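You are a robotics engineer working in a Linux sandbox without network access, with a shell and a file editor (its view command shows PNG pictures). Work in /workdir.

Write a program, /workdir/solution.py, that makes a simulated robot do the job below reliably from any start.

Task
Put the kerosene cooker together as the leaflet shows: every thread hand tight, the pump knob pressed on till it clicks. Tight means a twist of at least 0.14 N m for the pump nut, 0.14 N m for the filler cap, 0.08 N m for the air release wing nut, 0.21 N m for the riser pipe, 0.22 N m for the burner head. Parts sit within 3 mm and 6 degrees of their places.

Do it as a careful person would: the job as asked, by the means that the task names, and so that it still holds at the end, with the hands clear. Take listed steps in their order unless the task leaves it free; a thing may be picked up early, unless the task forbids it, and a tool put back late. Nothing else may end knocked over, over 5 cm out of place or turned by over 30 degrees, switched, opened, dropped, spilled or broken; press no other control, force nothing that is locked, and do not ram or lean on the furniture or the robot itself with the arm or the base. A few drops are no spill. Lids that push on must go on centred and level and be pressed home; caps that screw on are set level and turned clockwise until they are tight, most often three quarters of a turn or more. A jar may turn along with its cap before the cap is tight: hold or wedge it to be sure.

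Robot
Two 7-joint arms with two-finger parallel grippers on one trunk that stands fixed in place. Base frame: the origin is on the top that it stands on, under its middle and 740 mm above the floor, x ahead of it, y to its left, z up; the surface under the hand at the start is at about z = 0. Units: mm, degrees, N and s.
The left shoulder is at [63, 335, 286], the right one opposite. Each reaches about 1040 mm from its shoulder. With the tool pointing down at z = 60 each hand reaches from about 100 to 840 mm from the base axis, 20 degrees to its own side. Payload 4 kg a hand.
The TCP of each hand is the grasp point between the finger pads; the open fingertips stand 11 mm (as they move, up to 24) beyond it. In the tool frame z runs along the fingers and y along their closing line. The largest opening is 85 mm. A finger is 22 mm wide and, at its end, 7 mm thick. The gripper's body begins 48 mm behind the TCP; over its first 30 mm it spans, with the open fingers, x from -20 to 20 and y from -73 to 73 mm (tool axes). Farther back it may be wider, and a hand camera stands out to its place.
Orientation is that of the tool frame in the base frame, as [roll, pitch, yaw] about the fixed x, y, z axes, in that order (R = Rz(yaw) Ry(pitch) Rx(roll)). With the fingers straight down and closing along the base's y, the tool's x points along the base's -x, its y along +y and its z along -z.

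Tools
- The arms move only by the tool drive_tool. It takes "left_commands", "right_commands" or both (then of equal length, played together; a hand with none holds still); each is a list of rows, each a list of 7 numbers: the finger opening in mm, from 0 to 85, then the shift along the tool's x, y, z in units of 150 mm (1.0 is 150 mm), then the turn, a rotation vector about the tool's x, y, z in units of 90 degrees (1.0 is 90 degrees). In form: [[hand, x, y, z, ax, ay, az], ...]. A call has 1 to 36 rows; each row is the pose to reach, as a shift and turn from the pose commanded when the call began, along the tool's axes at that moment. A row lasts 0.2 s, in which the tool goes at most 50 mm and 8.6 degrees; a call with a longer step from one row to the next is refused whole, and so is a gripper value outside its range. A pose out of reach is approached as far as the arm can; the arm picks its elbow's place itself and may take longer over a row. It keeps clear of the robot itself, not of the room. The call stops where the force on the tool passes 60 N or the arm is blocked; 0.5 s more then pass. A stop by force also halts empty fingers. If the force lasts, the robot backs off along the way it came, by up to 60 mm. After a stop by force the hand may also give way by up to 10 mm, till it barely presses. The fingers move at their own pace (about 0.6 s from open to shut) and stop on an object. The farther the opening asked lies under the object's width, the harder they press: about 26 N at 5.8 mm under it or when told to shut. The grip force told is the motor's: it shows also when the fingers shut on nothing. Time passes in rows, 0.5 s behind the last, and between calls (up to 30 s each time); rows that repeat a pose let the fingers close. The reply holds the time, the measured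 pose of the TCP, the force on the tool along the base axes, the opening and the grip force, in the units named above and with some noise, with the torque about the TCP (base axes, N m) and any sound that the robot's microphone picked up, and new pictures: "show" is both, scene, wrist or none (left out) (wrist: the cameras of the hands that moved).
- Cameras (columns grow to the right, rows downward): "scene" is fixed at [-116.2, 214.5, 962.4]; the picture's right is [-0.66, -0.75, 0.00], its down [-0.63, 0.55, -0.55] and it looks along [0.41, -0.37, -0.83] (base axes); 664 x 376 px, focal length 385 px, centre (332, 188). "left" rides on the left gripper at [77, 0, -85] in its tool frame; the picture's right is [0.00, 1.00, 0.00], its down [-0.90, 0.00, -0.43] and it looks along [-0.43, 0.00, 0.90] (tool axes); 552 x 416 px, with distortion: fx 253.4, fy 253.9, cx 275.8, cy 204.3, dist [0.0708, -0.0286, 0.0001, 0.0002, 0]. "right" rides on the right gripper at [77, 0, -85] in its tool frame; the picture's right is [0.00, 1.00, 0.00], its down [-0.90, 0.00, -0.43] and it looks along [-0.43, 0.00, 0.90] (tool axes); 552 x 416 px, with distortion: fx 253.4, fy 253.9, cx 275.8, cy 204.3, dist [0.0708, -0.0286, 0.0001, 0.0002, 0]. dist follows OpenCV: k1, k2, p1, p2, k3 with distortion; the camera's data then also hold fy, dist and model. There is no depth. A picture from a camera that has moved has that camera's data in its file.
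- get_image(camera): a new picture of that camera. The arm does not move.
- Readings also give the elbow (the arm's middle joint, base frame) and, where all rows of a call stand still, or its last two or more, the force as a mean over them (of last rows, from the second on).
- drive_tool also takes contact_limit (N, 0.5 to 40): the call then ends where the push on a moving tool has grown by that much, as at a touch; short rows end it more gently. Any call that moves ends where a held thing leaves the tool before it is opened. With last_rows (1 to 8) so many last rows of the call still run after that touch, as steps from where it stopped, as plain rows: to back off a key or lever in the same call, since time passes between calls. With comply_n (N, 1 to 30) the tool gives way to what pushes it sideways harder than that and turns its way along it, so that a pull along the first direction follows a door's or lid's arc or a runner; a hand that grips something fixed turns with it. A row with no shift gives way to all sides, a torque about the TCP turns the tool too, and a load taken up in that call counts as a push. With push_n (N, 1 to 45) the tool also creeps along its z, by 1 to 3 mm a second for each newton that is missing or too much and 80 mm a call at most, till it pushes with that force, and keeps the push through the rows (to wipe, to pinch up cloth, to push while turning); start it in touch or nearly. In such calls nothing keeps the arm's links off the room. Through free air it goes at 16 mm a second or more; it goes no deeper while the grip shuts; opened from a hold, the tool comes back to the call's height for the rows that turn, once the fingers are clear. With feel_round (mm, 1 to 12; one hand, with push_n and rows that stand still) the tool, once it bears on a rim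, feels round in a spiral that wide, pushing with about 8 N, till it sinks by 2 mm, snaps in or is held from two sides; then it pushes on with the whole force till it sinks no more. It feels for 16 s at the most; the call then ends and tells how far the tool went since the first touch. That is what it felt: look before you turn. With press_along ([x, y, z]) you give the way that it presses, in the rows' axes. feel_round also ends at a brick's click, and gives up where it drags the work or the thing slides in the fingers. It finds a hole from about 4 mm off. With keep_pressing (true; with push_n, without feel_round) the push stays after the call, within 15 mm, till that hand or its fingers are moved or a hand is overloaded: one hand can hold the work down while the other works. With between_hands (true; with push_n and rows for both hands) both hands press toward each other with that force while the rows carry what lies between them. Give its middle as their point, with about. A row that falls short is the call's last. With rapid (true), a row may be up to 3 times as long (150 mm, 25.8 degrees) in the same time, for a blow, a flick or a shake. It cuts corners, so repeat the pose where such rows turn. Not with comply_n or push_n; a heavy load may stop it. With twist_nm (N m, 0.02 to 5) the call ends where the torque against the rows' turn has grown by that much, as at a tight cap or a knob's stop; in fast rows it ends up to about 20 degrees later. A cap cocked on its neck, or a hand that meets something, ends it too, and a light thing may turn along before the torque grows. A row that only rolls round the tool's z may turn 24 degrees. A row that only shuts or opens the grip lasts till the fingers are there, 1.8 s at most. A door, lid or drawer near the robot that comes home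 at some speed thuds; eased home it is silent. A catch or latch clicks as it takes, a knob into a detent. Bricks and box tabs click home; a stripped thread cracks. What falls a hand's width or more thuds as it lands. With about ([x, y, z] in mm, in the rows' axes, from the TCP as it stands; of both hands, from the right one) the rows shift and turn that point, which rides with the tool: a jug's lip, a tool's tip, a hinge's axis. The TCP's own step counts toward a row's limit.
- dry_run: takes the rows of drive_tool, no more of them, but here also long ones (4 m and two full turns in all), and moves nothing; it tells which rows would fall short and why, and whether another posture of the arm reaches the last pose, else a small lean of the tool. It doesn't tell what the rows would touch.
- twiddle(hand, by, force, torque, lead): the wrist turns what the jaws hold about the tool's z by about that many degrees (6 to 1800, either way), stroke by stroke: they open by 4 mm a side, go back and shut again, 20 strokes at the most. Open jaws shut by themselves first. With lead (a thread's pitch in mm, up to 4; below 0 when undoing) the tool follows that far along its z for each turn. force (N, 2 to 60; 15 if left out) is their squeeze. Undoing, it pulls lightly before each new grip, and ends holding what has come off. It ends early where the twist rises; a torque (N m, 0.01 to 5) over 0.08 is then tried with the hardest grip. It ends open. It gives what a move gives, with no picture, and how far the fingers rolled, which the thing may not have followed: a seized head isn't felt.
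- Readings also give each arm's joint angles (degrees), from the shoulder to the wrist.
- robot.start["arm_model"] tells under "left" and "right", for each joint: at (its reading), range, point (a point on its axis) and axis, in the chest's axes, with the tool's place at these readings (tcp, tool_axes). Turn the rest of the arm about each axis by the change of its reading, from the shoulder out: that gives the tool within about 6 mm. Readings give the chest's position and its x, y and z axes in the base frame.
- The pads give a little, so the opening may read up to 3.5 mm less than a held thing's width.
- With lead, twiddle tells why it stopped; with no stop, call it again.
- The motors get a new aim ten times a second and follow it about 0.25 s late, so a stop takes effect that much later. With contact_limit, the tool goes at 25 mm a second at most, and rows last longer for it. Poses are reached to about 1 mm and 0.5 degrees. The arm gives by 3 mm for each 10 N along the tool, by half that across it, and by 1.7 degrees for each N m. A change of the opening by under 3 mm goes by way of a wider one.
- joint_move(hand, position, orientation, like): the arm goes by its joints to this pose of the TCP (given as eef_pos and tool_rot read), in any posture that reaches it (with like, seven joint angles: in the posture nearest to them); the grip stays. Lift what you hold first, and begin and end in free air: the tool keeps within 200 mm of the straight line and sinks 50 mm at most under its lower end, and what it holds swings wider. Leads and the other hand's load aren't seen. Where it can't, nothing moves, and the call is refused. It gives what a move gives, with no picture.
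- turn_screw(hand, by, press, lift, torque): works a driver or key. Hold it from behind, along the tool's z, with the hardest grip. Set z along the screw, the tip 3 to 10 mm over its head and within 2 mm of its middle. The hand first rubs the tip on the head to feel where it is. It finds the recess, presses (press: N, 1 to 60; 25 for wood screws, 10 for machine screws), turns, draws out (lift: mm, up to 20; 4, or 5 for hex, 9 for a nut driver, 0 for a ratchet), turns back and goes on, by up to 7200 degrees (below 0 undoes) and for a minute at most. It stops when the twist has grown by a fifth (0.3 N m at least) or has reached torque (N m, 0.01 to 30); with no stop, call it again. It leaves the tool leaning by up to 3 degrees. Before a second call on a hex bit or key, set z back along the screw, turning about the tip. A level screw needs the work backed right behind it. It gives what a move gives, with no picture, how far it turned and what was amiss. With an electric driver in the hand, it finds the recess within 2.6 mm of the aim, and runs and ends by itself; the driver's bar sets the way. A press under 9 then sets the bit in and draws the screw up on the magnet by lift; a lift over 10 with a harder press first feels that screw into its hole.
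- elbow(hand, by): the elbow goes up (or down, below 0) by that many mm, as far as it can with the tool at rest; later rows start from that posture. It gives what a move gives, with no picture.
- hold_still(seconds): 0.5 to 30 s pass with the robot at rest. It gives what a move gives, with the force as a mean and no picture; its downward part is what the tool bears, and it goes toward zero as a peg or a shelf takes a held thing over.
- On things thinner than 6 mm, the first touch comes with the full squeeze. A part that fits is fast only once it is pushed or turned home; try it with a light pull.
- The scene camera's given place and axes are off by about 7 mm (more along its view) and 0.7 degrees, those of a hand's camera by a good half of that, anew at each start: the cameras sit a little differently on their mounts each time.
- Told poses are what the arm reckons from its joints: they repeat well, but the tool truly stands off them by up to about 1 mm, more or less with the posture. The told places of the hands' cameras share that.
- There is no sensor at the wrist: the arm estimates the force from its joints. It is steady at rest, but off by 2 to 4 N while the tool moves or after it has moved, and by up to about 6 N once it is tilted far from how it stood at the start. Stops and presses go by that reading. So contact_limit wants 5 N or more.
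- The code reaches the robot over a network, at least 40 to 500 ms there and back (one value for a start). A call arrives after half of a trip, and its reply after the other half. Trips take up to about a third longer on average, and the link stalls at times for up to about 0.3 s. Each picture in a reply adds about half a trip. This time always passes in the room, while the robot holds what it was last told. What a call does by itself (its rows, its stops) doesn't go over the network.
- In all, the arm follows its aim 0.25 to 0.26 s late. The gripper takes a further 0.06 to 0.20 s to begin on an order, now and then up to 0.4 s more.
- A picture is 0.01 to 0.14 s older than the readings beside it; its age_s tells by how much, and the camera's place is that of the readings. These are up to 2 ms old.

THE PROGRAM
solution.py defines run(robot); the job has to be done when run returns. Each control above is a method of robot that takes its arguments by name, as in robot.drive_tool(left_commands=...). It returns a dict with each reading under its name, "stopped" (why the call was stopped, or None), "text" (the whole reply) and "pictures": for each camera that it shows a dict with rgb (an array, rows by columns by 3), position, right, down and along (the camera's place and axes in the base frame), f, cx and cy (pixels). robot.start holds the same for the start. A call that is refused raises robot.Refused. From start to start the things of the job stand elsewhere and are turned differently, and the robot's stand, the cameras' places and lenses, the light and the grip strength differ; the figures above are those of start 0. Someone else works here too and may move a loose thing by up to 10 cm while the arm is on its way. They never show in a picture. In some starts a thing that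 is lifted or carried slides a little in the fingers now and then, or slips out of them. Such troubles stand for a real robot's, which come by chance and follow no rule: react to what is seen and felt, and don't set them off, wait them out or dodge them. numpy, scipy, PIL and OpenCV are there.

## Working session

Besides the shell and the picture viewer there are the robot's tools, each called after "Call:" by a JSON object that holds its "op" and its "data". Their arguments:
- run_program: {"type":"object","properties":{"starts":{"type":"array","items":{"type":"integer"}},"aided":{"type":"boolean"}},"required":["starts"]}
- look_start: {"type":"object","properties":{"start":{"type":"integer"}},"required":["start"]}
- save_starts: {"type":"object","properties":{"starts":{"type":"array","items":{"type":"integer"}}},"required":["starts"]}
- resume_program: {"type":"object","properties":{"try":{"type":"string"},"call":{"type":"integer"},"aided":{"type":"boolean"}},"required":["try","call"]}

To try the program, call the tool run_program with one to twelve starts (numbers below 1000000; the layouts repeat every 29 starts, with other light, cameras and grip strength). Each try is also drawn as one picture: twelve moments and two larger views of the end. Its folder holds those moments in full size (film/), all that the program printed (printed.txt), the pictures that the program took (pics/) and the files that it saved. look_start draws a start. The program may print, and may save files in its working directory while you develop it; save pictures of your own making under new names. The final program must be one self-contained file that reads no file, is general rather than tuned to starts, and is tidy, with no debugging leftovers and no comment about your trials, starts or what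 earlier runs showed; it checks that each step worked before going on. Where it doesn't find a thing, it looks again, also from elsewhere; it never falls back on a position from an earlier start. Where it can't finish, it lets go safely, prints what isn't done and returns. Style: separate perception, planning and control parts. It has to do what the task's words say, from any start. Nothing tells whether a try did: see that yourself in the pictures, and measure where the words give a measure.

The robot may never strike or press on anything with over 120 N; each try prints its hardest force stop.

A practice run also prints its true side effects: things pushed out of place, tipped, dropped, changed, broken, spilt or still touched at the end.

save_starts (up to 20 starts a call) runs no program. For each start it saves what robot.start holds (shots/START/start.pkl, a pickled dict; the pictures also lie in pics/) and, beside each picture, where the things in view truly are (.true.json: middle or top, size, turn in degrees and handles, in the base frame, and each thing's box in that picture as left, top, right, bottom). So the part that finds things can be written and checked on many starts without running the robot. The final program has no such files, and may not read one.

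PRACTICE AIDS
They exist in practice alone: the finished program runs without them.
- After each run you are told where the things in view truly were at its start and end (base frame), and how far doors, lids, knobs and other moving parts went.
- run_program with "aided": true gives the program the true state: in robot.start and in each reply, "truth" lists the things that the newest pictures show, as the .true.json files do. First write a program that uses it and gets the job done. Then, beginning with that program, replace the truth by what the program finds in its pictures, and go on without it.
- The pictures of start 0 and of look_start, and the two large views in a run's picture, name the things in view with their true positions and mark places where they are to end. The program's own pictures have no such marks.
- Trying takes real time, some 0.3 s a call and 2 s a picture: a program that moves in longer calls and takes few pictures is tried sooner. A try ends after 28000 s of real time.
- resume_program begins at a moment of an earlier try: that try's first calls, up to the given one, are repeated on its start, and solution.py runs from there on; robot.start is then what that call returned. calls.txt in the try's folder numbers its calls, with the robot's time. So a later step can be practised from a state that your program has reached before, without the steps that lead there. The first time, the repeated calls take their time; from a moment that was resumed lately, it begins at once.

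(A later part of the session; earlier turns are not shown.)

```bash
cd /workdir/src; cat f_kin.py g_room.py i_route.py j_survey.py k_grasp.py
```

```text
class Linkage:
    """The kinematics of one arm: a shoulder, an elbow and a wrist, with the elbow kept on top."""

    MARGINS = np.array([5, 5, 5, 5, 8, 4, 8])

    def __init__(self, model, chest):
        points, axes = np.array(model["point"]) + chest, unit(model["axis"])
        tool = pose_of(np.array(model["tcp"]) + chest, Rotation.from_matrix(np.array(model["tool_axes"]).T).as_matrix())
        self.shoulder = np.array([*points[0, :2], points[1, 2]])
        self.foot = self.shoulder * [1, 1, 0]
        self.upper, self.fore = np.linalg.norm(points[3] - points[1]), np.linalg.norm(points[5] - points[3])
        self.hand = np.linalg.norm(tool[:3, 3] - points[5])
        self.low, self.high = np.array(model["range"]).T + np.outer([1, -1], self.MARGINS)
        self.signs, reached = np.zeros(7), np.eye(4)
        for k, (axis, angle) in enumerate(zip(axes, model["at"])):
            own = Y if k % 2 else Z
            self.signs[k] = np.sign(axis @ reached[:3, :3] @ own)
            reached = reached @ turn(own, self.signs[k] * angle)
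        self.flange = reached[:3, :3].T @ tool[:3, :3]

    def solve(self, pose):
        """The joint angles for a pose of the tool, or None."""
        reach = pose[:3, 3] - self.hand * pose[:3, 2] - self.shoulder
        span, out = np.linalg.norm(reach), math.hypot(reach[0], reach[1])
        bend = (span ** 2 - self.upper ** 2 - self.fore ** 2) / (2 * self.upper * self.fore)
        if abs(bend) > 0.97 or out < 90:
            return None
        bend, swing = math.acos(bend), math.atan2(reach[1], reach[0])
        lean = math.atan2(out, reach[2]) - math.atan2(self.fore * math.sin(bend), self.upper + self.fore * math.cos(bend))
        (c, s), (cp, sp) = (math.cos(swing), math.sin(swing)), (math.cos(lean + bend), math.sin(lean + bend))
        rest = np.array([[c * cp, s * cp, -sp], [-s, c, 0], [c * sp, s * sp, cp]]) @ pose[:3, :3] @ self.flange.T
        side = 1 if rest[0, 2] > -0.3 * abs(rest[1, 2]) else -1
        joints = self.signs * np.degrees([
            swing, lean, 0, bend, math.atan2(side * rest[1, 2], side * rest[0, 2]),
            side * math.acos(np.clip(rest[2, 2], -1, 1)), math.atan2(side * rest[2, 1], -side * rest[2, 0])])
        return joints if (joints >= self.low).all() and (joints <= self.high).all() else None

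    def bones(self, joints):
        """The shoulder, elbow and wrist, and the pose of the tool."""
        reached, points = pose_of(self.shoulder), []
        for k, (angle, length) in enumerate(zip(self.signs * joints, (0, self.upper, 0, self.fore, 0, self.hand, 0))):
            reached = reached @ turn(Y if k % 2 else Z, angle) @ shift(z=length)
            points.append(reached[:3, 3])
        return np.array(points[0:5:2]), reached @ pose_of(axes=self.flange)


class Room:
    """What stands in the hands' way: the things that are known, and the space that no picture shows to be free."""

    CELL, CORNER, SHAPE = 10.0, np.array([-500.0, -1250.0]), (165, 250)
    TALL, UNSEEN = 275.0, 700.0     # the heights to allow for on the table and beyond it

    def __init__(self, feet):
        self.cells = self.CORNER + self.CELL * lattice(*map(np.arange, self.SHAPE))
        self.ceiling = np.full(len(self.cells), self.UNSEEN)
        self.sightings = np.zeros(len(self.cells), int)
        self.feet = np.array([*feet, (0, 0, 0)])
        self.explain(self.feet, 90)
        self.things = []
        self.refresh()

    def carve(self, view):
        """Wherever a line of sight reaches the bare table, the space above that line is free."""
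        near = np.flatnonzero(np.linalg.norm(self.cells - view.eye[:2], axis=1) < 750)
        for level in (250, 200, 150, 100, 60, 30, 15, 0):
            if level < view.eye[2] - 60:
                free = near[sample(view.bare, view.project(np.c_[self.cells[near], np.full(len(near), level)])) > 250]
                self.ceiling[free] = np.minimum(self.ceiling[free], level)
                self.sightings[free] += level == 0
        under_hand = np.linalg.norm(self.cells - view.tool[:2, 3], axis=1) < 135
        self.ceiling[under_hand] = np.minimum(self.ceiling[under_hand], self.TALL)

    def explain(self, points, margin):
        """Take whatever hides the table near these points to be something known."""
        self.ceiling[cKDTree(points[:, :2]).query(self.cells, distance_upper_bound=margin)[0] < margin] = 0

    def add(self, *things):
        for thing in things:
            self.things.append(thing)
            self.explain(thing.points, 22)
        self.refresh()

    def remove(self, *things):
        self.things = [thing for thing in self.things if thing not in things]
        self.refresh()

    def apart_from(self, thing):
        return [other for other in self.things if other is not thing]

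    def refresh(self, without=None):
        """Gather the obstacles anew, leaving out the thing that is being handled."""
        self.cloud = np.concatenate([[(0, 0, -100)], *(thing.points for thing in self.apart_from(without))])
        self.cloud = self.cloud[np.abs(self.cloud[:, 2]) > 2]
        self.tree = cKDTree(self.cloud)
        self.inland = np.full(len(self.cells), -1.0)    # how far each cell lies inside the outline of the table
        table = ndimage.binary_opening((self.sightings > 1).reshape(self.SHAPE), iterations=2).ravel()
        if table.any():
            sides = ConvexHull(self.cells[table]).equations
            self.inland = -(self.cells @ sides[:, :2].T + sides[:, 2]).max(1)
        heights = np.minimum(self.ceiling, np.where(self.inland > 10, self.TALL, self.UNSEEN))
        self.heights = ndimage.maximum_filter(ndimage.minimum_filter(heights.reshape(self.SHAPE), 2), 3).ravel()

    def index(self, points):
        index = np.round((np.asarray(points)[..., :2] - self.CORNER) / self.CELL).astype(int)
        return np.ravel_multi_index(tuple(index.T), self.SHAPE, mode="clip")

    def trespass(self, points):
        """How many of the points lie in space that isn't known to be free."""
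        return int((points[:, 2] < self.heights[self.index(points)]).sum())

    def gaps(self, points, most):
        """How far each point is from the known things and the table."""
        return np.minimum(self.tree.query(points, distance_upper_bound=most)[0], np.clip(points[:, 2], 0, most))

    def clearance(self, tool, width):
        """The gap between the hand and the nearest known thing, up to 20 mm."""
        local = carry(inverse(tool), self.cloud)
        local = local[(np.abs(local[:, :2]) < 120).all(1) & (local[:, 2] < 45)]
        return min([20.0] + [plate.distance(local).min() for plate in hand_solids(width) if len(local)])

    def height_around(self, point, radius):
        return self.cloud[np.linalg.norm(self.cloud[:, :2] - point[:2], axis=1) < radius, 2].max(initial=0)

    def open_ground(self):
        """A test of whether a part not yet known might lie at a spot."""
        tall = ndimage.binary_dilation(ndimage.binary_opening(self.heights.reshape(self.SHAPE) >= 150, np.ones((9, 9)))).ravel()
        taken = cKDTree(np.concatenate([self.feet, *(thing.points for thing in self.things if thing.kind not in (BOARD, STAND)
                                                     and thing.quality > LIKELY - 0.1 * (thing.kind not in SMALL_PARTS))])[:, :2])
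        return lambda spot: (self.inland[self.index(spot)] > -15 and not tall[self.index(spot)] and taken.query(spot[:2])[0] > 5
                             and cdist([spot], self.feet).min() > 58)

    def elbow_room(self):
        """How far each cell is from anything on the table, from the board's edge and from the table's."""
        floor = floor_under(np.c_[self.cells, np.zeros(len(self.cells))], self.things).reshape(self.SHAPE)
        taken = (self.heights > 0) | (self.inland < 30) | (ndimage.morphological_gradient(floor, 2) > 0).ravel()
        taken[self.index(self.cloud[self.cloud[:, 2] > BOARD.height + 1])] = True
        taken |= cdist(self.cells, self.feet[:, :2]).min(1) < 90
        return self.CELL * ndimage.distance_transform_edt(~taken.reshape(self.SHAPE)).ravel()


CRUISE = 335.0                  # height of the tool's centre on its way from place to place
ROW_TURN, ROW_ROLL = 8.0, 23.0  # how far the tool may turn in a row, and how far if it only rolls
MAST = np.concatenate([beads([(0, 0, 0), (0, 0, 110)]) + 30 * bearing(60 * k) for k in range(6)] + [beads([(0, 0, 110), (-190, 0, 900)])])


def skeleton(linkage, joints):
    """Points along the middle of an arm, from its foot to its palm, and the pose of its tool."""
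    bones, tool = linkage.bones(joints)
    return beads([linkage.foot, *bones, carry(tool, (0, 0, -60))]), tool


def robot_gap(linkage, joints, width, others):
    """How much room an arm has to spare toward its own foot, the camera mast and the other arm's points."""
    line, tool = skeleton(linkage, joints)
    hand = carry(tool, hand_points(width))
    return min(cdist(hand, line[:22]).min() - 58, cdist(hand, MAST).min() - 45, cdist(line[12:], MAST).min() - 90,
               cdist(hand, others).min() - 62, cdist(line, others).min() - 132)


@dataclass(eq=False)
class Posture:
    joints: np.ndarray
    pose: np.ndarray


def posture(linkage, pose):
    joints = linkage.solve(pose)
    return None if joints is None else Posture(joints, pose)


def raised(linkage, pose, most):
    """The posture straight above a pose, as high as the arm gets up to `most`; None if that is no height at all."""
    return next(filter(None, (posture(linkage, shift(z=rise) @ pose) for rise in np.arange(most, 15, -15))), None)


def waypoints(linkage, end, cruise):
    """Sets of postures that lead from one end of a route up to cruising height and to a comfortable distance."""
    above = raised(linkage, end.pose, cruise - end.pose[2, 3])
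    out = (end.pose[:3, 3] - linkage.foot) * [1, 1, 0]
    easy = linkage.solve(hand_down(linkage.foot + unit(out) * np.clip(np.linalg.norm(out), 300, 480) + cruise * Z, heading(out)))
    if easy is not None:
        easy[6] = end.joints[6]
        easy = Posture(easy, linkage.bones(easy)[1])
    return [via for via in ([], [above], [easy], [above, easy]) if all(via)]


@dataclass
class Route:
    postures: list
    blocked: bool       # by something known or by the robot itself
    trespass: float     # into space that isn't known to be free


def plan_route(room, linkage, start, goal, width, load, others):
    """The best way between two postures; `load` holds the points of what the hand carries, in the tool's frame."""
    moving = np.concatenate([hand_points(width), load])
    cruise = CRUISE + max(0.0, moving[:, 2].max() - 60)

    def troubles(joints):
        line, tool = skeleton(linkage, joints)
        points = np.concatenate([carry(tool, moving), line[30:-12] - 50 * Z])
        gaps, spare = room.gaps(points, 30), robot_gap(linkage, joints, width, others)
        return np.array([((1 - gaps / 30) ** 2).sum() + max(0.0, 1 - spare / 20), room.trespass(points), max(12 - gaps.min(), -spare, 0)])

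    @lru_cache(maxsize=None)
    def leg_troubles(a, b):
        way = np.abs(b.joints - a.joints)
        steps = np.linspace(a.joints, b.joints, 3 + int(way[:6].max() / 2.5 + way[6] / 12))[1:-1]
        found = np.array([troubles(joints) for joints in steps])
        found[:, 2] = found[:, 2] > unavoidable + 3 * (unavoidable > 0)
        return found.sum(0)

    unavoidable = max(troubles(start.joints)[2], troubles(goal.joints)[2])
    best, least = None, math.inf
    for route in sorted(([start, *out, *back[::-1], goal] for out in waypoints(linkage, start, cruise)
                         for back in waypoints(linkage, goal, cruise)), key=len):
        if 0.3 * len(route) < least:
            crowding, trespass, blocked = sum(leg_troubles(a, b) for a, b in itertools.pairwise(route))
            total = 0.3 * len(route) + crowding + 0.3 * trespass + 1000 * blocked
            if total < least:
                postures = [step for a, b in itertools.pairwise(route) for step in gentle_steps(linkage, a, b)]
                best, least = Route(postures, blocked > 0, trespass), total
    return best


def gentle_steps(linkage, a, b):
    """Split a move of the joints until the tool stays near the straight line in each piece."""
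    path = np.array([linkage.bones(joints)[1][:3, 3] for joints in np.linspace(a.joints, b.joints, 9)])
    strays = np.linalg.norm(path - np.linspace(path[0], path[-1], 9), axis=1).max() > 140
    if strays or path[:, 2].min() < path[[0, -1], 2].min() - 30:
        middle = Posture((a.joints + b.joints) / 2, linkage.bones((a.joints + b.joints) / 2)[1])
        return gentle_steps(linkage, a, middle) + gentle_steps(linkage, middle, b)
    return [b]




def straight_line(start, end, pace):
    """Poses of the tool a row apart, from just after one pose to another."""
    change = inverse(start) @ end
    way, twist = change[:3, 3], rotation_vector(change)
    rolls_only = np.abs([*way, *twist[:2]]).max() < 1e-6
    count = max(1, math.ceil(np.linalg.norm(way) / pace), math.ceil(np.linalg.norm(twist) / (ROW_ROLL if rolls_only else ROW_TURN)))
    return [start @ shift(*way * k / count) @ turn(twist, k / count) for k in range(1, count + 1)]


def arc(frame, grip, start, end, gently=False):
    """Poses of the tool a row apart, as a part in its grip turns about the z of a frame between two angles."""
    rolls_only = np.abs(grip[:2, 2:]).max() < 1e-6 and not gently
    count = math.ceil(abs(end - start) / (ROW_ROLL if rolls_only else ROW_TURN))
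    return [frame @ turn(Z, angle) @ grip for angle in np.linspace(start, end, count + 1)]


def nearest_on_way(poses, pose):
    """The pose on the straight way through some poses that is nearest to another."""
    way = [poses[0], *(step for a, b in itertools.pairwise(poses) for step in straight_line(a, b, 0.1))]
    return min(way, key=lambda step: np.linalg.norm((step - pose)[:3, 3]))
class Coverage:
    """Chooses where to take the next picture of the table from."""

    def __init__(self, room, cameras, views):
        """`cameras` pairs the linkage of each arm with any view that it took with open fingers."""
        self.room, self.picked = room, np.flatnonzero((np.indices(room.SHAPE) % 3 == 0).all(0))
        self.points = np.c_[room.cells[self.picked], np.zeros(len(self.picked))]
        self.counts = sum((self.covered(view) for view in views), np.zeros(len(self.picked)))
        self.stands = []
        for linkage, view in cameras:
            trial = copy.copy(view)
            for out, side, roll in itertools.product((290, 380, 470, 560), span(110, 14), (0, -80, 80, -150, 150)):
                trial.tool = hand_down(linkage.foot + out * bearing(side) + (CRUISE - 20) * Z, side + roll)
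                if linkage.solve(trial.tool) is not None:
                    self.stands.append((linkage, trial.tool, self.covered(trial)))

    def covered(self, view):
        steep = np.linalg.norm(self.points[:, :2] - view.eye[:2], axis=1) < 0.95 * view.eye[2]
        return steep & view.shows(view.project(self.points))

    def add(self, view):
        self.counts += self.covered(view)
        self.stands = [stand for stand in self.stands if np.abs(stand[1] - view.tool).max() > 1.5 or
                       angle_between(stand[1][:3, 0], view.tool[:3, 0]) > 5]

    def ranked(self, middle, radius, thorough):
        """The stands that add enough to what is known around a point, the best first, each as (linkage, pose).

        Bare table needs to be seen only once, unless the search is thorough."""
        near = np.linalg.norm(self.points[:, :2] - middle[:2], axis=1) < radius
        inland = self.room.inland[self.picked]
        cluttered = thorough | (ndimage.maximum_filter(self.room.ceiling.reshape(self.room.SHAPE), 3).ravel()[self.picked] > 0)
        worth = near * np.where(self.counts == 0, inland > -120, cluttered * (inland > 0) * (self.counts < 4) * 2 / (1 + self.counts))
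        gains = [worth @ covered for _, _, covered in self.stands]
        return [self.stands[k][:2] for k in np.argsort(gains)[::-1] if gains[k] > 20]


LEANS = (0, *(side * lean for lean in (8, 16, 25, 35, 42, 50, 58, 75, 90, 122, 130, 138, 145, 165) for side in (-1, 1)), 180)
PICK_GAP, SEAT_GAP = 15.0, 7.0      # by how much the open fingers clear a part, on the table and on the cooker
STAND_OFFS = (120, 95, 70)          # how far from a part the hand stops to look at it
HOVER = 25.0                        # how far above its entry a part stops to be lined up


@dataclass(frozen=True, eq=False)
class Grip:
    hold: Hold
    pose: np.ndarray    # of the tool, in the part's frame
    merit: float        # the share of the hold that the pads cover well


@lru_cache(maxsize=None)
def grips(hold, lean):
    """The ways to close on a hold with the tool leaning from the part's axis by some degrees, the best first."""
    axes = turn(Y, lean) @ turn(X, 180)
    across, along = axes[:3, 0], axes[:3, 2]
    if abs(lean) < 60:
        ends = lattice(span(14, 2), [0], hold.floor + 11 * abs(across[2]) + np.arange(hold.high - hold.floor))
    else:
        ends = lattice(span(14, 1), [0], np.arange(hold.low - 6, hold.high + 6))
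        ends = ends[ends[:, 0] * np.sign(along[0]) + 11 * abs(across[0]) < hold.width / 2 - 1]
    band = np.linspace(hold.low, hold.high, 13)[:, None] * Z - ends[:, None]
    sideways, depth = band @ across, -band @ along
    cover = np.clip((11 - np.abs(sideways)) / 5, 0, 1) * np.clip(depth / 2.5, 0, 1) * (depth < 36)
    merits = cover.mean(1) - 0.01 * np.abs(sideways.mean(1)) - 0.001 * depth.mean(1)
    frame = turn(Z, hold.frame[0]) @ shift(hold.frame[1])
    return [Grip(hold, frame @ shift(*ends[k] - fingertip(hold.width) * along) @ axes, merits[k])
            for k in np.argsort(-merits) if merits[k] > 0.2]


def turning_width(kind, hold):
    """How far apart the fingers must be to turn around a part."""
    return hold.width if hold.is_round else 2 * kind.hull[:, 0].max()


def squared_up(pose):
    """The same pose of a round part, turned about its axis so that its y is level."""
    up = pose[2, :3]
    return pose @ turn(Z, heading(up)) if math.hypot(up[0], up[1]) > 0.01 else pose


def turned_like(kind, pose, like):
    """The same pose of a part, turned about its axis to be as near as it can to another."""
    spin = heading(pose[:3, :3].T @ like[:3, 0])
    return pose @ turn(Z, spin - wrapped(spin, kind.period) if kind.period else spin)


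@dataclass
class Plan:
    """How an arm takes a part and where it brings it: to its seat, or to a spot on the table for a better grip."""
    cost: float
    linkage: Linkage
    grip: Grip
    part: np.ndarray            # the pose of the part, turned about its axis as the grip needs it
    spot: np.ndarray = None     # its pose on the table, if it doesn't go to its seat


class Planner:
    """Finds grips that fit both where a part lies and where it goes."""

    def __init__(self, room, linkages):
        self.room, self.linkages = room, linkages

    def stand_off(self, linkage, tool):
        return next(filter(None, (posture(linkage, tool @ shift(z=-back)) for back in STAND_OFFS)), None)

    def lift_needed(self, kind, part):
        """How far a part has to rise to clear what stands around it."""
        return max(60, self.room.height_around(part[:3, 3], kind.radius + 100) + 25 - carry(part, kind.hull)[:, 2].min())

    def stance(self, linkage, kind, part, grip, gap):
        """What speaks against a hand holding a part at a pose, coming or leaving; infinite if it can't."""
        room, tool, width = self.room, part @ grip.pose, min(85.0, grip.hold.width + gap)
        hand, here = carry(tool, hand_points(width)), posture(linkage, tool)
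        back = here and self.stand_off(linkage, tool)
        if not back or hand[:, 2].min() < 0.5 or hand[hand_points(width)[:, 2] < -20, 2].min() < 8:
            return math.inf
        other = next(other for other in self.linkages if other is not linkage)
        spare = min(robot_gap(linkage, end.joints, width, beads([other.foot, other.shoulder + 60 * Z])) for end in (here, back))
        clear = math.inf
        for pose, opening in ((tool, width), (tool, grip.hold.width), (tool @ shift(z=-50), width)):
            clear = min(clear, room.clearance(pose, opening)) if min(clear, spare) > 0.5 else 0
        if clear <= 0.5:
            return math.inf
        needed = self.lift_needed(kind, part)
        top = raised(linkage, tool, needed)
        short = needed - (top.pose[2, 3] - tool[2, 3] if top else 0)
        return (3 / (1 + clear) + max(0.0, 1 - spare / 25) + 0.1 * room.trespass(np.concatenate([hand, carry(back.pose, hand_points(width))]))
                + short / 25 + (STAND_OFFS[0] - np.linalg.norm((back.pose - tool)[:3, 3])) / 50
                + abs(here.joints[6]) / 300 + 0.2 * (abs(here.joints[5]) < 15))

    def picks(self, linkage, thing, hold, lean):
        """For each grip of that lean that can take the part: the cost, and the part's pose as the grip needs it."""
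        kind, ways, best = thing.kind, grips(hold, lean), {}
        tips = np.array([carry(grip.pose, np.concatenate([pad.corners for pad in pads(hold.width)])) for grip in ways]).reshape(-1, 3)
        for spin in np.arange(0, 360, kind.period or 15) if ways else ():
            part = (thing.pose if kind.period else squared_up(thing.pose)) @ turn(Z, spin)
            points = carry(part, tips)
            fits = (points[:, 2] - floor_under(points, self.room.things)).reshape(len(ways), -1).min(1) > 0.9
            if fits.any():
                grip = ways[np.argmax(fits)]
                cost = self.stance(linkage, kind, part, grip, PICK_GAP) + 3 * (1 - grip.merit)
                cost += abs((part @ grip.pose)[2, 1]) + max(0.0, tilt_of(part @ grip.pose @ turn(X, 180)) - 35) / 20
                if cost < best.get(grip, (math.inf,))[0]:
                    best[grip] = cost, part
        return best

    def seating(self, linkage, grip, step, tank):
        """The cost of seating a part, its turn about its axis as it goes on, and the sweep of a screwing stroke."""
        kind, pitch = step.kind, 10 if step.thread else step.kind.period or 15
        seat = tank @ step.place @ shift(z=1 if step.thread else 2.5)
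        gap = SEAT_GAP + (turning_width(kind, grip.hold) - grip.hold.width if step.thread else 0)
        spins = np.arange(0, 360, pitch)
        costs = np.array([self.stance(linkage, kind, seat @ turn(Z, spin), grip, gap) for spin in spins])
        hover = tank @ shift(*step.at, step.entry + HOVER + 5)
        starts = np.array([0 if posture(linkage, hover @ turn(Z, spin) @ grip.pose) else math.inf for spin in spins])
        if not step.thread:
            return (costs + starts).min(), spins[np.argmin(costs + starts)], 0
        best = math.inf, 0, 0
        for sweep in range(40, 241, pitch) if grip.hold.is_round else (kind.period,):
            worst = np.max([np.roll(costs, k) for k in range(sweep // pitch + 1)], axis=0) + starts + 100 / sweep
            best = min(best, (worst.min(), spins[np.argmin(worst)], sweep))
        return best

    def spots(self, linkage, thing, finishers):
        """Open places on the table that this arm reaches with ease, and so does one that can seat the part."""
        cells = self.room.cells
        awkward = [np.maximum(0, np.abs(np.linalg.norm(cells - arm.foot[:2], axis=1) - 440) - 130) for arm in (linkage, *finishers)]
        room = self.room.elbow_room()
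        worth = np.minimum(room, 80 + thing.kind.radius) - awkward[0] - np.min(awkward[1:], axis=0) - 0.02 * cdist(cells, [thing.middle[:2]])[:, 0]
        worth += 0.4 * np.minimum(0, cdist(cells, self.room.feet[:, :2]).min(1) - 280)
        worth[room < thing.kind.hull[:, :2].max() + 12] = -math.inf
        for _ in range(3):
            if worth.max() > -120:
                spot = cells[np.argmax(worth)]
                worth[np.linalg.norm(cells - spot, axis=1) < 90] = -math.inf
                yield spot

    def staging(self, linkage, grip, thing, tilts, spots):
        """The cost of setting a part down at one of some tilts, and its pose there."""
        kind, best = thing.kind, (math.inf, None)
        for tilt in tilts:
            slant = tilt_of(turn(Y, tilt) @ grip.pose @ turn(X, 180))
            for (rank, spot), spin in itertools.product(enumerate(spots), range(0, 360, 30)) if slant < 60 else ():
                cost = abs(tilt) / 30 + 0.2 * rank + max(0.0, slant - 35) / 20
                cost += 2 * (0 < abs(tilt) < 180) * abs(bearing(spin)[:2] @ unit(spot - linkage.foot[:2]))
                if cost < best[0]:
                    part = settled(kind, shift(*spot) @ turn(Z, spin) @ turn(Y, tilt) @ shift(*-kind.middle), self.room.things)
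                    best = min(best, (cost + self.stance(linkage, kind, part, grip, SEAT_GAP), part), key=lambda entry: entry[0])
        return best

    def choose(self, thing, step, tank, most_tilt, last_used):
        """The best plan for a part, or None; it may be set down on the way at any tilt up to `most_tilt`."""
        self.room.refresh(without=thing)
        kind = thing.kind
        seating = lru_cache(maxsize=None)(lambda linkage, grip: self.seating(linkage, grip, step, tank)[0])
        tilts = sorted({side * rest for rest in kind.rests for side in (1, -1) if rest <= most_tilt})

        @lru_cache(maxsize=None)
        def spots(linkage):
            able = ([arm for arm in self.linkages if seating(arm, grip) < math.inf] for lean in LEANS[:7] for grip in grips(kind.holds[0], lean)[:1])
            return list(self.spots(linkage, thing, next(filter(None, able), self.linkages)))

        best = Plan(math.inf, None, None, None)
        for lean, hold, linkage in itertools.product(LEANS, kind.holds, self.linkages):
            direct = abs(lean) / (2.5 if step.thread else 4 if 0 in tilts else 12) + 0.5 * (linkage is not last_used)
            if abs(lean) > 60 or step.thread and hold is not kind.holds[0]:
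                direct = math.inf
            staged = 5 + abs(lean) / 40 if tilts else math.inf
            if min(direct, staged) + 0.6 < best.cost and abs(abs(lean) - tilt_of(thing.pose)) < 62:
                for grip, (cost, part) in self.picks(linkage, thing, hold, lean).items():
                    if cost + direct < best.cost:
                        best = min(best, Plan(cost + direct + seating(linkage, grip), linkage, grip, part), key=lambda plan: plan.cost)
                    if cost + staged < best.cost:
                        extra, spot = self.staging(linkage, grip, thing, tilts, spots(linkage))
                        best = min(best, Plan(cost + staged + extra, linkage, grip, part, spot), key=lambda plan: plan.cost)
        self.room.refresh()
        return best if best.cost < math.inf else None
```

```bash
cd /workdir/runs; ls; grep -n "==" 017_start9/log.txt; awk '/== air release/,/SEARCH/' 017_start9/log.txt | cut -c1-200 | head -110
```

```text
003_start17
004_start17
005_start17
006_start20
007_start12
007_start14
007_start4
007_start9
008_start20
009_start14
010_start14
011_start14
012_start14
013_start4
014_start0
014_start18
014_start21
014_start9
015_start0
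015_start18
015_start21
015_start9
016_start0
016_start18
016_start2
016_start21
016_start24
016_start3
016_start4
016_start9
017_start14
017_start9
47: 207.3 #55 == fibre washer cpu 60 mem 331 16:27:54
63: 284.7 #75 == pump plunger cpu 63 mem 331 16:29:43
78: 323.9 #92 == air release wing nut cpu 66 mem 331 16:30:50
167: 772.5 #243 == filler cap cpu 75 mem 331 16:44:20
 323.9 #92 == air release wing nut cpu 66 mem 331 16:30:50
 323.9 #92   plan ('L', np.float64(1.8), 'lean 0', None) 0.5s
 332.7 #95   went left [ 226.4 -191.6  158.1] 2 tres 0.0 [71. 40. -3. 77.  2. 63. 19.]
 333.9 #96   find_again v32  wing nut q0.59 n80 [ 225.7 -190.8   14. ] t0.0 moved [-0.7  0.7 -0. ] [([226.0, -191.0, 14.0], 0)] 0.3s
 337.2 #98   find_again v33  wing nut q0.60 n156 [ 225.7 -190.3   14. ] t0.0 moved [ 0.   0.6 -0. ] [([226.0, -191.0, 14.0], 0)] 0.5s
 340.8 #99   probe 10 False left 0.7 part  [2.0, 1.6, -1.5]
 344.6 #101   lifted 4.0 20.5 [-0.2 -0.  38. ]
 353.8 #103   went left [ 357.7 -122.   156. ] 2 tres 0.0 [ 56.  39.   0.  79.   0.  62. -90.]
 355.0 #104   find_in_hand v34 q0.58 n12 d[ 0.1 -0.   0. ] r[0. 0. 0.] at [ 357.6 -121.7  131.9] [([358.0, -121.0, 132.0], 0)] 0.2s
 355.0 #104   find_cooker v34 q0.55 n676 d[0.1 0.2 0.1] at [ 413.6 -118.8    0.1] -86.9 [([414.0, -119.0, 57.0], 0, -87.0)] 0.1s
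 358.2 #106   find_in_hand v35 q0.72 n12 d[-3.3 -0.   4.9] r[ 0. -5. -0.] at [ 356.2 -123.2  109.2] [([358.0, -121.0, 114.0], 0)] 0.2s
 358.2 #106   find_cooker v35 q0.53 n665 d[ 0.2 -0.1  0.1] at [ 413.7 -118.8    0.1] -86.9 [([414.0, -119.0, 57.0], 0, -87.0)] 0.1s
 364.2 #108   went left [ 357.5 -122.1  161.2] 2 tres 0.0 [ 61.  39.   2.  79.   4.  63. -94.]
 365.4 #109   find_in_hand v36 q0.67 n12 d[-0.4 -0.  -0. ] r[ 0. -0. -0.] at [ 357.1 -122.1  132. ] [([359.0, -120.0, 137.0], 5)] 0.2s
 365.4 #109   find_cooker v36 q0.55 n660 d[-0.3 -0.2 -0.1] at [ 413.5 -119.     0. ] -86.9 [([414.0, -119.0, 57.0], 0, -87.0)] 0.1s
 368.8 #111   find_in_hand v37 q0.46 n12 d[ 0.2 -0.   0. ] r[0. 0. 0.] at [ 358.  -122.6  114. ] [([360.0, -121.0, 119.0], 5)] 0.2s
 368.8 #111   find_cooker v37 q0.53 n644 d[0.1 0.1 0. ] at [ 413.6 -119.     0. ] -87.0 [([414.0, -119.0, 57.0], 0, -87.0)] 0.1s
 372.8 #113   probe 6 True left 7.6 part [ 357.9 -121.6   89.3] [0.9, 1.7, 0.9]
 380.4 #115   stroke 180/2160 twist 0.12 under 8.0 [ 358.3 -121.8  131.2] [-0.2, -0.6, 1.3] [-50.2  66.4]
 382.8 #116 SHORT ['row 1'] [ 45.3  41.9 -14.4  80.4   5.1  59.   88.2]
 393.6 #119   stroke 360/2160 twist -0.01 under 8.0 [ 356.2 -121.9  129. ] [1.2, 2.1, -1.2] [-63.8  54.5]
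 396.8 #120 SHORT ['row 1'] [52.3 41.2 -7.8 80.9  6.1 58.6 85.8]
 407.6 #123   stroke 540/2160 twist 0.08 under 8.0 [ 356.4 -121.5  128.9] [0.1, 2.1, -0.3] [-63.5  54.5]
 410.7 #124 SHORT ['row 1'] [54.  40.9 -4.7 81.1  3.8 58.3 87.5]
 421.5 #127   stroke 720/2160 twist -0.05 under 8.0 [ 356.7 -121.8  128.3] [-0.3, 0.3, -3.4] [-62.2  55.1]
 424.3 #128 SHORT ['row 1'] [ 47.2  42.2 -16.8  80.8  13.2  59.1  80.3]
 435.1 #131   stroke 900/2160 twist 0.01 under 8.0 [ 356.6 -122.   128. ] [2.8, 1.8, -1.7] [-67.8  52.8]
 438.1 #132 SHORT ['row 1'] [ 47.8  42.1 -15.6  80.6  12.   59.2  81. ]
 448.8 #135   stroke 1080/2160 twist 0.16 under 8.0 [ 357.2 -121.8  127.3] [2.8, 2.2, -1.7] [-65.3  54. ]
 451.4 #136 SHORT ['row 1'] [ 45.1  42.9 -20.2  80.5  15.5  59.6  78.8]
 459.2 #139   stroke 900/2160 twist 0.10 under 8.0 [ 357.7 -121.5  126.9] [1.4, 1.6, 0.0] [ 66.8 -52.2]
 461.9 #140 SHORT ['row 1'] [ 70.   42.2  24.   81.8 -18.5  60.3 -75.4]
 472.0 #143   stroke 720/2160 twist 0.11 under 8.0 [ 356.2 -123.   128. ] [0.8, 1.2, -0.7] [ 68.4 -51.9]
 474.8 #144 SHORT ['row 1'] [ 67.3  41.5  18.7  81.7 -14.5  59.3 -78.9]
 485.1 #147   stroke 540/2160 twist -0.03 under 8.0 [ 355.9 -123.4  128.5] [0.6, 1.8, -0.2] [ 72.  -50.3]
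 488.0 #148 SHORT ['row 1'] [ 67.9  41.5  19.5  81.6 -14.9  59.6 -78.4]
 498.3 #151   stroke 360/2160 twist -0.07 under 8.0 [ 355.4 -123.4  128.9] [1.1, 0.1, -1.2] [ 72.7 -49.6]
 501.2 #152 SHORT ['row 1'] [ 70.   42.   23.4  81.6 -17.8  60.4 -76.3]
 511.5 #155   stroke 180/2160 twist 0.01 under 8.0 [ 355.8 -122.9  129.2] [-2.2, 1.2, -0.2] [ 68.3 -51.7]
 514.4 #156 SHORT ['row 1'] [ 65.4  41.1  15.1  81.3 -11.4  59.2 -81.3]
 524.5 #159   stroke 0/2160 twist 0.01 under 8.0 [ 357.4 -121.4  129.5] [0.6, 0.0, -2.4] [ 72.6 -49.6]
 527.3 #160 SHORT ['row 1'] [ 69.6  41.8  23.1  81.7 -17.5  60.3 -76.1]
 538.0 #163   stroke -180/2160 twist 0.09 under 8.0 [ 355.8 -123.6  131.1] [1.7, 0.6, -0.9] [ 66.  -53.8]
 540.7 #164 SHORT ['row 1'] [ 68.2  41.5  20.1  81.1 -15.1  60.3 -78.3]
 550.5 #167   stroke -360/2160 twist -0.01 under 8.0 [ 358.1 -121.9  129.9] [0.2, -0.2, -1.8] [ 66.2 -52.8]
 553.1 #168 SHORT ['row 1'] [ 70.   42.   23.8  81.5 -17.9  60.6 -75.8]
 557.0 #170   probe 7 False left 0.8 part [ 358.2 -121.3  102.8] [0.2, 1.3, -1.6]
 557.0 #170 SETBACK it jammed on the thread None take_off<run<mount<carry_out<run<run<<module><_run_code<_run_module_as
 565.6 #172   went left [ 225.7 -190.3   83.1] 2 tres 0.0 [71. 45. -1. 83.  1. 52. 19.]
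 566.8 #173   find_in_hand v38 q0.71 n6 d[-4.8 -0.   3.8] r[ 0.  -5.3  0. ] at [ 226.3 -186.7   54.6] [([226.0, -188.0, 59.0], 0)] 0.2s
 570.5 #175   probe 6 False left 0.3 part [ 225.5 -189.9   -3.1] [0.0, -0.8, -0.1]
 573.5 #177   plan ('L', np.float64(1.8), 'lean 0', None) 0.5s
 577.0 #179   went left [ 225.7 -190.3  158.1] 1 tres 0.0 [71. 39. -3. 78.  2. 63. 18.]
 578.2 #180   find_again v39  wing nut q0.55 n68 [ 225.5 -193.1   14. ] t0.0 moved [-0.2 -2.8 -0. ] [([225.0, -193.0, 14.0], 0)] 0.3s
 581.5 #182   find_again v40  wing nut q0.58 n156 [ 225.5 -192.4   14. ] t0.0 moved [-0.   0.7  0. ] [([225.0, -193.0, 14.0], 0)] 0.6s
 585.4 #183   probe 10 False left 0.4 part  [0.7, 2.1, 1.6]
 589.2 #185   lifted 4.0 20.4 [-0.2 -0.  38.2]
 598.4 #187   went left [ 357.9 -121.8  156.2] 2 tres 0.0 [ 56.  39.   0.  79.   0.  62. -90.]
 599.5 #188   find_in_hand v41 q0.71 n14 d[-2.4  0.   3.6] r[-0.  -4.7  0. ] at [ 356.5 -122.1  128.5] [([358.0, -121.0, 132.0], 0)] 0.1s
 599.5 #188   find_cooker v41 q0.55 n669 d[-1.2 -0.   0. ] at [ 412.4 -119.     0. ] -86.8 [([413.0, -119.0, 57.0], 0, -87.0)] 0.1s
 602.5 #190   find_in_hand v42 q0.52 n14 d[ 0. -0. -0.] r[0. 0. 0.] at [ 356.9 -123.   113.8] [([358.0, -122.0, 118.0], 5)] 0.2s
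 602.5 #190   find_cooker v42 q0.52 n644 d[ 0.1 -0.2  0. ] at [ 412.5 -119.2    0. ] -86.8 [([413.0, -119.0, 57.0], 0, -87.0)] 0.1s
 606.6 #192   probe 6 True left 8.2 part [ 356.6 -121.7   90.4] [-1.1, 0.4, -1.4]
 614.7 #194   stroke 180/2160 twist 0.12 under 8.0 [ 357.6 -121.2  130. ] [1.4, 2.4, 0.0] [-48.5  66.5]
 617.3 #195 SHORT ['row 1'] [50.5 41.  -6.  81.  -0.5 58.3 92.4]
 627.1 #198   stroke 360/2160 twist 0.04 under 8.0 [ 356.  -122.2  129.1] [1.7, 0.8, -1.8] [-61.1  55.1]
 630.0 #199 SHORT ['row 1'] [ 50.1  41.6 -11.8  80.9   9.4  58.8  83.1]
 639.7 #202   stroke 540/2160 twist -0.10 under 8.0 [ 356.5 -121.7  127.7] [0.2, 1.5, -1.4] [-65.1  53.1]
 642.5 #203 SHORT ['row 1'] [ 47.4  42.1 -16.5  80.9  13.2  58.9  80.3]
 652.3 #206   stroke 720/2160 twist -0.07 under 8.0 [ 356.7 -122.3  127.6] [0.3, 1.4, -0.1] [-67.7  51.9]
 655.3 #207 SHORT ['row 1'] [ 50.1  41.6 -11.7  81.    9.2  58.6  83.2]
 665.2 #210   stroke 900/2160 twist 0.00 under 8.0 [ 356.  -121.6  127.2] [-0.9, 1.4, -0.6] [-65.1  52.9]
 668.1 #211 SHORT ['row 1'] [ 47.3  42.3 -16.8  80.8  13.5  59.1  79.9]
 678.5 #214   stroke 1080/2160 twist 0.06 under 8.0 [ 356.  -121.8  127.3] [0.4, 1.2, -0.1] [-67.4  51.8]
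 681.5 #215 SHORT ['row 1'] [ 50.1  41.7 -11.8  81.    9.5  58.6  82.9]
 691.3 #218   stroke 1260/2160 twist 0.12 under 8.0 [ 356.  -122.3  125.8] [0.9, 0.8, -0.6] [-65.1  52.8]
 694.1 #219 SHORT ['row 1'] [ 47.6  42.3 -16.1  81.   12.8  58.7  80.3]
 704.7 #222   stroke 1440/2160 twist 0.01 under 8.0 [ 356.4 -121.9  126.3] [0.1, 0.8, -0.8] [-67.5  52.1]
 707.7 #223 SHORT ['row 1'] [ 50.   41.6 -11.9  81.2   9.5  58.2  82.9]
 717.6 #226   stroke 1620/2160 twist -0.05 under 8.0 [ 356.5 -121.6  124.7] [1.0, 1.3, -0.7] [-63.6  53.3]
 720.6 #227 SHORT ['row 1'] [52.4 41.3 -7.5 81.4  6.1 57.7 85.8]
 731.3 #230   stroke 1800/2160 twist 0.00 under 8.0 [ 355.9 -121.7  124.8] [-0.6, 1.4, -2.0] [-71.1  49.8]
 744.5 #234   stroke 1980/2160 twist 0.03 under 8.0 [ 355.9 -121.9  123.7] [0.0, 1.4, -0.4] [-64.8  52.8]
 747.2 #235 SHORT ['row 1'] [ 47.8  42.4 -15.9  81.1  12.8  58.5  80.5]
 761.2 #238   stroke 2160/2160 twist 0.10 under 8.0 [ 356.2 -122.3  123.3] [0.0, 0.9, -1.0] [ 24.1 104.6]
 768.2 #240 STOPPED left stopped in row 6 (left hand): the torque grew by the amount asked; the commanded pose is now the measured one [ 356.  -122.2  123.6] [-0.2, 0.1, -0.1]
 769.8 #241   stroke 2187/2160 twist 0.51 under 8.0 [ 356.1 -122.2  123.7] [1.2, 1.3, -0.6] [ 69.8 -23.2]
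 772.5 #243   find_cooker v43 q0.57 n688 d[-0.5  0.  -0.1] at [ 412.  -119.2   -0. ] -87.1 [([412.0, -119.0, 57.0], 0, -87.0)] 0.1s
 772.5 #243   find_on_cooker v43  wing nut q0.50 n88 [ 356.1 -122.   100.2] t0.2 d[-0.   0.   0.2] [([356.0, -121.0, 100.0], 0)] 0.0s
 772.5 #243 == filler cap cpu 75 mem 331 16:44:20
 772.5 #243   plan ('L', np.float64(8.6), 'lean 16', (array([460.,  70.,   0.]), 0)) 2.6s
 782.5 #246   went left [ 198.5 -291.5  144.4] 2 tres 0.0 [ 72.  66.  -0.  27. -11.  99. -43.]
 783.8 #247   find_again v44 iller cap q0.59 n112 [ 169.2 -273.2    8.5] t0.0 moved [-0.5  1.6 -0. ] [([170.0, -273.0, 9.0], 0)] 0.3s
 787.0 #249   find_again v45 iller cap q0.58 n268 [ 169.2 -273.2    8.5] t0.0 moved [ 0.1 -0.  -0. ] [([170.0, -273.0, 9.0], 0)] 0.7s
 791.0 #250   probe 10 False left 1.3 part  [0.3, 1.7, -0.2]
 794.6 #252   lifted 34.8 23.6 [ 8.1 -0.  28.4]
 801.4 #254   went left [460.   70.   74.5] 2 tres 3.0 [36. 48. -2. 82.  8. 66. 18.]
 802.6 #255   find_in_hand v46 q0.69 n147 d[-1.4 -0.2  2.9] r[ 0.  -4.5 -0. ] at [459.6  71.7  51.7] [([461.0, 70.0, 54.0], 3)] 0.2s
 806.6 #257   probe 6 False left 1.1 part [459.9  69.3  -2.2] [1.0, 1.4, 1.9]
 809.7 #259   plan ('L', np.float64(2.6), 'lean 0', None) 1.5s
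 814.5 #261   went left [460.   70.  146.9] 1 tres 0.0 [35. 32.  3. 94. -2. 54. -1.]
 815.6 #262   find_again v47 iller cap q0.59 n111 [460.8  67.3   8.5] t0.0 moved [ 0.8 -2.7 -0. ] [([461.0, 68.0, 9.0], 0)] 0.3s
 818.9 #264   find_again v48 iller cap q0.60 n265 [460.9  67.4   8.5] t0.0 moved [0.1 0.1 0. ] [([461.0, 68.0, 9.0], 0)] 0.7s
 822.9 #265   probe 10 False left 0.2 part  [-0.3, 1.1, -0.2]
 826.7 #267   lifted 34.8 23.6 [ 0.3 -0.  27.1]
 836.7 #269   went left [409.2 -65.6 147.1] 2 tres 0.0 [  49.   38.    1.   83.   -1.   59. -120.]
 837.9 #270   find_in_hand v49 q0.65 n146 d[-0.2 -0.2 -0. ] r[ 0. -0. -0.] at [409.1 -65.6 128.7] [([409.0, -65.0, 129.0], 1)] 0.2s
 837.9 #270   find_cooker v49 q0.53 n436 d[-0.1 -0.1 -0. ] at [ 412.  -119.3   -0. ] -87.3 [([412.0, -119.0, 57.0], 0, -87.0)] 0.1s
 841.2 #272   find_in_hand v50 q0.67 n145 d[ 0.  0. -0.] r[-0. -0.  0.] at [409.6 -65.  110.1] [([410.0, -65.0, 110.0], 1)] 0.2s
 841.2 #272   find_cooker v50 q0.52 n396 d[0.  0.3 0. ] at [ 412. -119.   -0.] -87.2 [([412.0, -119.0, 57.0], 0, -87.0)] 0.1s
```

```bash
cd /workdir/runs; awk '/== filler cap/,/SEARCH/' 017_start9/log.txt | cut -c1-200 | tail -n +18 | head -60; echo; awk '/== filler cap/,/SEARCH/' 017_start14/log.txt | cut -c1-200 | grep -v SHORT | head -50
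```

```text
 837.9 #270   find_in_hand v49 q0.65 n146 d[-0.2 -0.2 -0. ] r[ 0. -0. -0.] at [409.1 -65.6 128.7] [([409.0, -65.0, 129.0], 1)] 0.2s
 837.9 #270   find_cooker v49 q0.53 n436 d[-0.1 -0.1 -0. ] at [ 412.  -119.3   -0. ] -87.3 [([412.0, -119.0, 57.0], 0, -87.0)] 0.1s
 841.2 #272   find_in_hand v50 q0.67 n145 d[ 0.  0. -0.] r[-0. -0.  0.] at [409.6 -65.  110.1] [([410.0, -65.0, 110.0], 1)] 0.2s
 841.2 #272   find_cooker v50 q0.52 n396 d[0.  0.3 0. ] at [ 412. -119.   -0.] -87.2 [([412.0, -119.0, 57.0], 0, -87.0)] 0.1s
 844.9 #274   probe 6 True left 8.6 part [408.8 -65.3  90.5] [0.3, 2.2, -0.1]
 854.0 #276   stroke 240/1080 twist -0.03 under 6.8 [409.2 -65.  116.1] [-0.1, -0.4, 0.4] [-58.5  83.6]
 856.6 #277 SHORT ['row 1'] [ 38.6  41.7 -16.4  84.4  12.6  56.  109. ]
 869.1 #280   stroke 480/1080 twist -0.04 under 6.8 [409.1 -65.  115.2] [0.6, 1.3, -0.2] [-65.3  80.2]
 871.8 #281 SHORT ['row 1'] [ 36.3  42.4 -20.5  84.4  15.9  56.3 106.7]
 884.1 #284   stroke 720/1080 twist -0.28 under 7.2 [409.  -65.6 114.7] [1.5, 2.6, 0.0] [-64.   80.5]
 886.8 #285 SHORT ['row 1'] [ 38.6  41.9 -16.6  84.7  13.1  55.7 108.7]
 900.5 #288   stroke 960/1080 twist -0.13 under 6.9 [410.2 -64.1 113.3] [0.4, 1.9, -0.5] [-60.1  82.8]
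 903.4 #289 SHORT ['row 1'] [ 41.2  41.3 -11.8  84.8   9.3  55.2 111.6]
 915.3 #292   stroke 1200/1080 twist 0.10 under 6.7 [409.4 -64.7 112.3] [1.1, 1.2, -1.6] [-62.7  80.9]
 918.3 #293 SHORT ['row 1'] [ 43.5  41.   -8.1  85.    6.3  54.7 114. ]
 930.7 #296   stroke 1440/1080 twist -0.05 under 7.0 [408.8 -65.  111.9] [-0.6, 1.1, -0.2] [-63.2  80.6]
 933.6 #297 SHORT ['row 1'] [ 41.3  41.4 -12.1  84.9   9.5  55.  111.4]
 945.9 #300   stroke 1680/1080 twist 0.01 under 6.9 [408.8 -65.3 112.1] [1.7, 2.6, -0.5] [-62.7  80.9]
 948.9 #301 SHORT ['row 1'] [ 43.5  40.9  -8.1  85.1   6.3  54.5 114.1]
 961.5 #304   stroke 1920/1080 twist 0.10 under 6.9 [407.8 -63.9 113.2] [0.4, 0.0, -2.3] [-63.4  80.6]
 964.5 #305 SHORT ['row 1'] [ 41.3  41.2 -11.9  85.1   9.1  55.  111.8]
 968.1 #307   probe 7 True left 18.6 part [408.4 -64.   86.4] [-0.1, 2.9, -1.3]
 971.1 #309 SETBACK it neither tightens nor comes off [409.4 -65.1  90.5] take_off<run<mount<carry_out<run<run<<module><_run_code<_run_module_as
 971.1 #309 SEARCH filler cap [409.4 -65.1  90.5]

 514.5 #168 == filler cap cpu 69 mem 342 16:36:32
 514.5 #168   plan ('R', np.float64(2.6), 'lean 0', None) 1.6s
 519.7 #170   went left [480.  330.1 335. ] 1 tres 0.0 [ 0. 15.  0. 84.  0. 81.  0.]
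 526.0 #172   went right [209.4 -32.  146.7] 2 tres 0.0 [ 62.  17.  -2. 121.   0.  42.  -4.]
 526.9 #173   find_again v39 iller cap q0.77 n115 [209.4 -31.8   8.5] t0.0 moved [-0.   0.2  0.1] [([210.0, -32.0, 9.0], 0)] 0.1s
 529.5 #175   find_again v40 iller cap q0.79 n281 [209.3 -31.5   8.5] t0.0 moved [-0.1  0.3 -0.1] [([210.0, -32.0, 9.0], 0)] 0.2s
 532.6 #176   probe 10 False left 0.7 part  [-0.1, 0.6, 0.5]
 535.9 #178   lifted 34.3 20.1 [-0.9 -0.  26.5]
 545.5 #180   went right [ 366.2 -109.3  146.6] 2 tres 0.0 [ 34.  22.  -2. 113.   1.  45. 119.]
 546.4 #181   find_in_hand v41 q0.71 n151 d[0.4 0.1 0. ] r[-0.  0. -0.] at [ 366.2 -109.2  128.7] [([367.0, -110.0, 129.0], 0)] 0.2s
 546.4 #181   find_cooker v41 q0.59 n599 d[ 0.   0.3 -0.1] at [389.3 -60.2  -0. ] 65.8 [([389.0, -61.0, 57.0], 0, 66.0)] 0.1s
 549.3 #183   find_in_hand v42 q0.67 n151 d[0.  0.1 0. ] r[-0.  0. -0.] at [ 367.3 -109.4  110.6] [([368.0, -110.0, 111.0], 0)] 0.2s
 549.3 #183   find_cooker v42 q0.59 n578 d[-0.   0.1 -0. ] at [389.3 -60.   -0. ] 65.7 [([389.0, -61.0, 57.0], 0, 66.0)] 0.2s
 552.5 #185   probe 6 True left 8.5 part [ 367.2 -109.3   90.5] [0.0, -1.5, 0.2]
 561.2 #187   stroke 240/1080 twist 0.02 under 8.0 [ 367.9 -109.5  115.9] [-1.5, -1.8, 0.4] [ 63.1 -76.2]
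 575.3 #191   stroke 480/1080 twist -0.08 under 8.0 [ 365.7 -110.   114.1] [-0.1, -0.2, -0.1] [ 81.4 -63.8]
 588.9 #195   stroke 720/1080 twist 0.10 under 8.0 [ 367.6 -108.8  114. ] [-2.1, -1.2, 0.6] [ 78.2 -65.1]
 602.4 #199   stroke 960/1080 twist 0.11 under 8.0 [ 366.3 -111.6  112.8] [-1.5, -1.4, -0.1] [ 78.6 -64.6]
 616.7 #203   stroke 1200/1080 twist 0.02 under 7.8 [ 365.4 -109.   113.4] [-0.1, -0.3, -1.5] [ 79. -65.]
 631.0 #207   stroke 1440/1080 twist 0.11 under 7.9 [ 365.  -109.3  113.4] [-1.5, 0.9, 0.4] [ 80.4 -63.8]
 644.2 #211   stroke 1680/1080 twist 0.01 under 8.0 [ 368.1 -109.7  112.8] [-0.2, -0.6, -1.1] [ 79.3 -64.2]
 658.1 #215   stroke 1920/1080 twist 0.11 under 8.0 [ 365.2 -108.5  113. ] [-0.8, -0.8, 0.2] [ 80.2 -63.7]
 663.9 #218   probe 7 True left 18.5 part [ 366.  -110.6   86.5] [-2.4, -2.7, -0.6]
 666.2 #220 SETBACK it neither tightens nor comes off [ 367.1 -109.3   90.5] take_off<run<mount<carry_out<run<run<<module><_run_code<_run_module_as
 666.2 #220 SEARCH filler cap [ 367.1 -109.3   90.5]
```

```bash
cd /workdir/runs; ls 017_start9 008_start20 009_start14 010_start14 011_start14 012_start14 013_start4 006_start20 005_start17; for d in 005_start17 006_start20 008_start20 009_start14 010_start14 011_start14 012_start14 013_start4; do echo "--- $d"; wc $d/printed.txt; grep -i -E "twid|twist|rolled" $d/printed.txt | cut -c1-260 | head -8; done
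```

```text
005_start17:
calls.txt
film
film.png
pics
printed.txt
solution.py

006_start20:
calls.txt
film
film.png
pics
printed.txt
solution.py

008_start20:
calls.txt
film
film.png
log.pkl
pics
printed.txt
solution.py

009_start14:
calls.txt
film
film.png
log.txt
pics
printed.txt
shots.pkl
solution.py

010_start14:
calls.txt
film
film.png
log.txt
pics
printed.txt
solution.py

011_start14:
calls.txt
film
film.png
log.txt
pics
printed.txt
shots.pkl
solution.py

012_start14:
calls.txt
film
film.png
log.txt
pics
printed.txt
solution.py

013_start4:
calls.txt
film
film.png
log.txt
pics
printed.txt
shots.pkl
solution.py

017_start9:
calls.txt
film
film.png
log.txt
pics
printed.txt
rec.pkl
solution.py
--- 005_start17
  1  41 316 005_start17/printed.txt
--- 006_start20
  111  2322 15060 006_start20/printed.txt
--- 008_start20
   3  249 1799 008_start20/printed.txt
--- 009_start14
0 0 0 009_start14/printed.txt
--- 010_start14
0 0 0 010_start14/printed.txt
--- 011_start14
0 0 0 011_start14/printed.txt
--- 012_start14
 12  65 741 012_start14/printed.txt
--- 013_start4
0 0 0 013_start4/printed.txt
```

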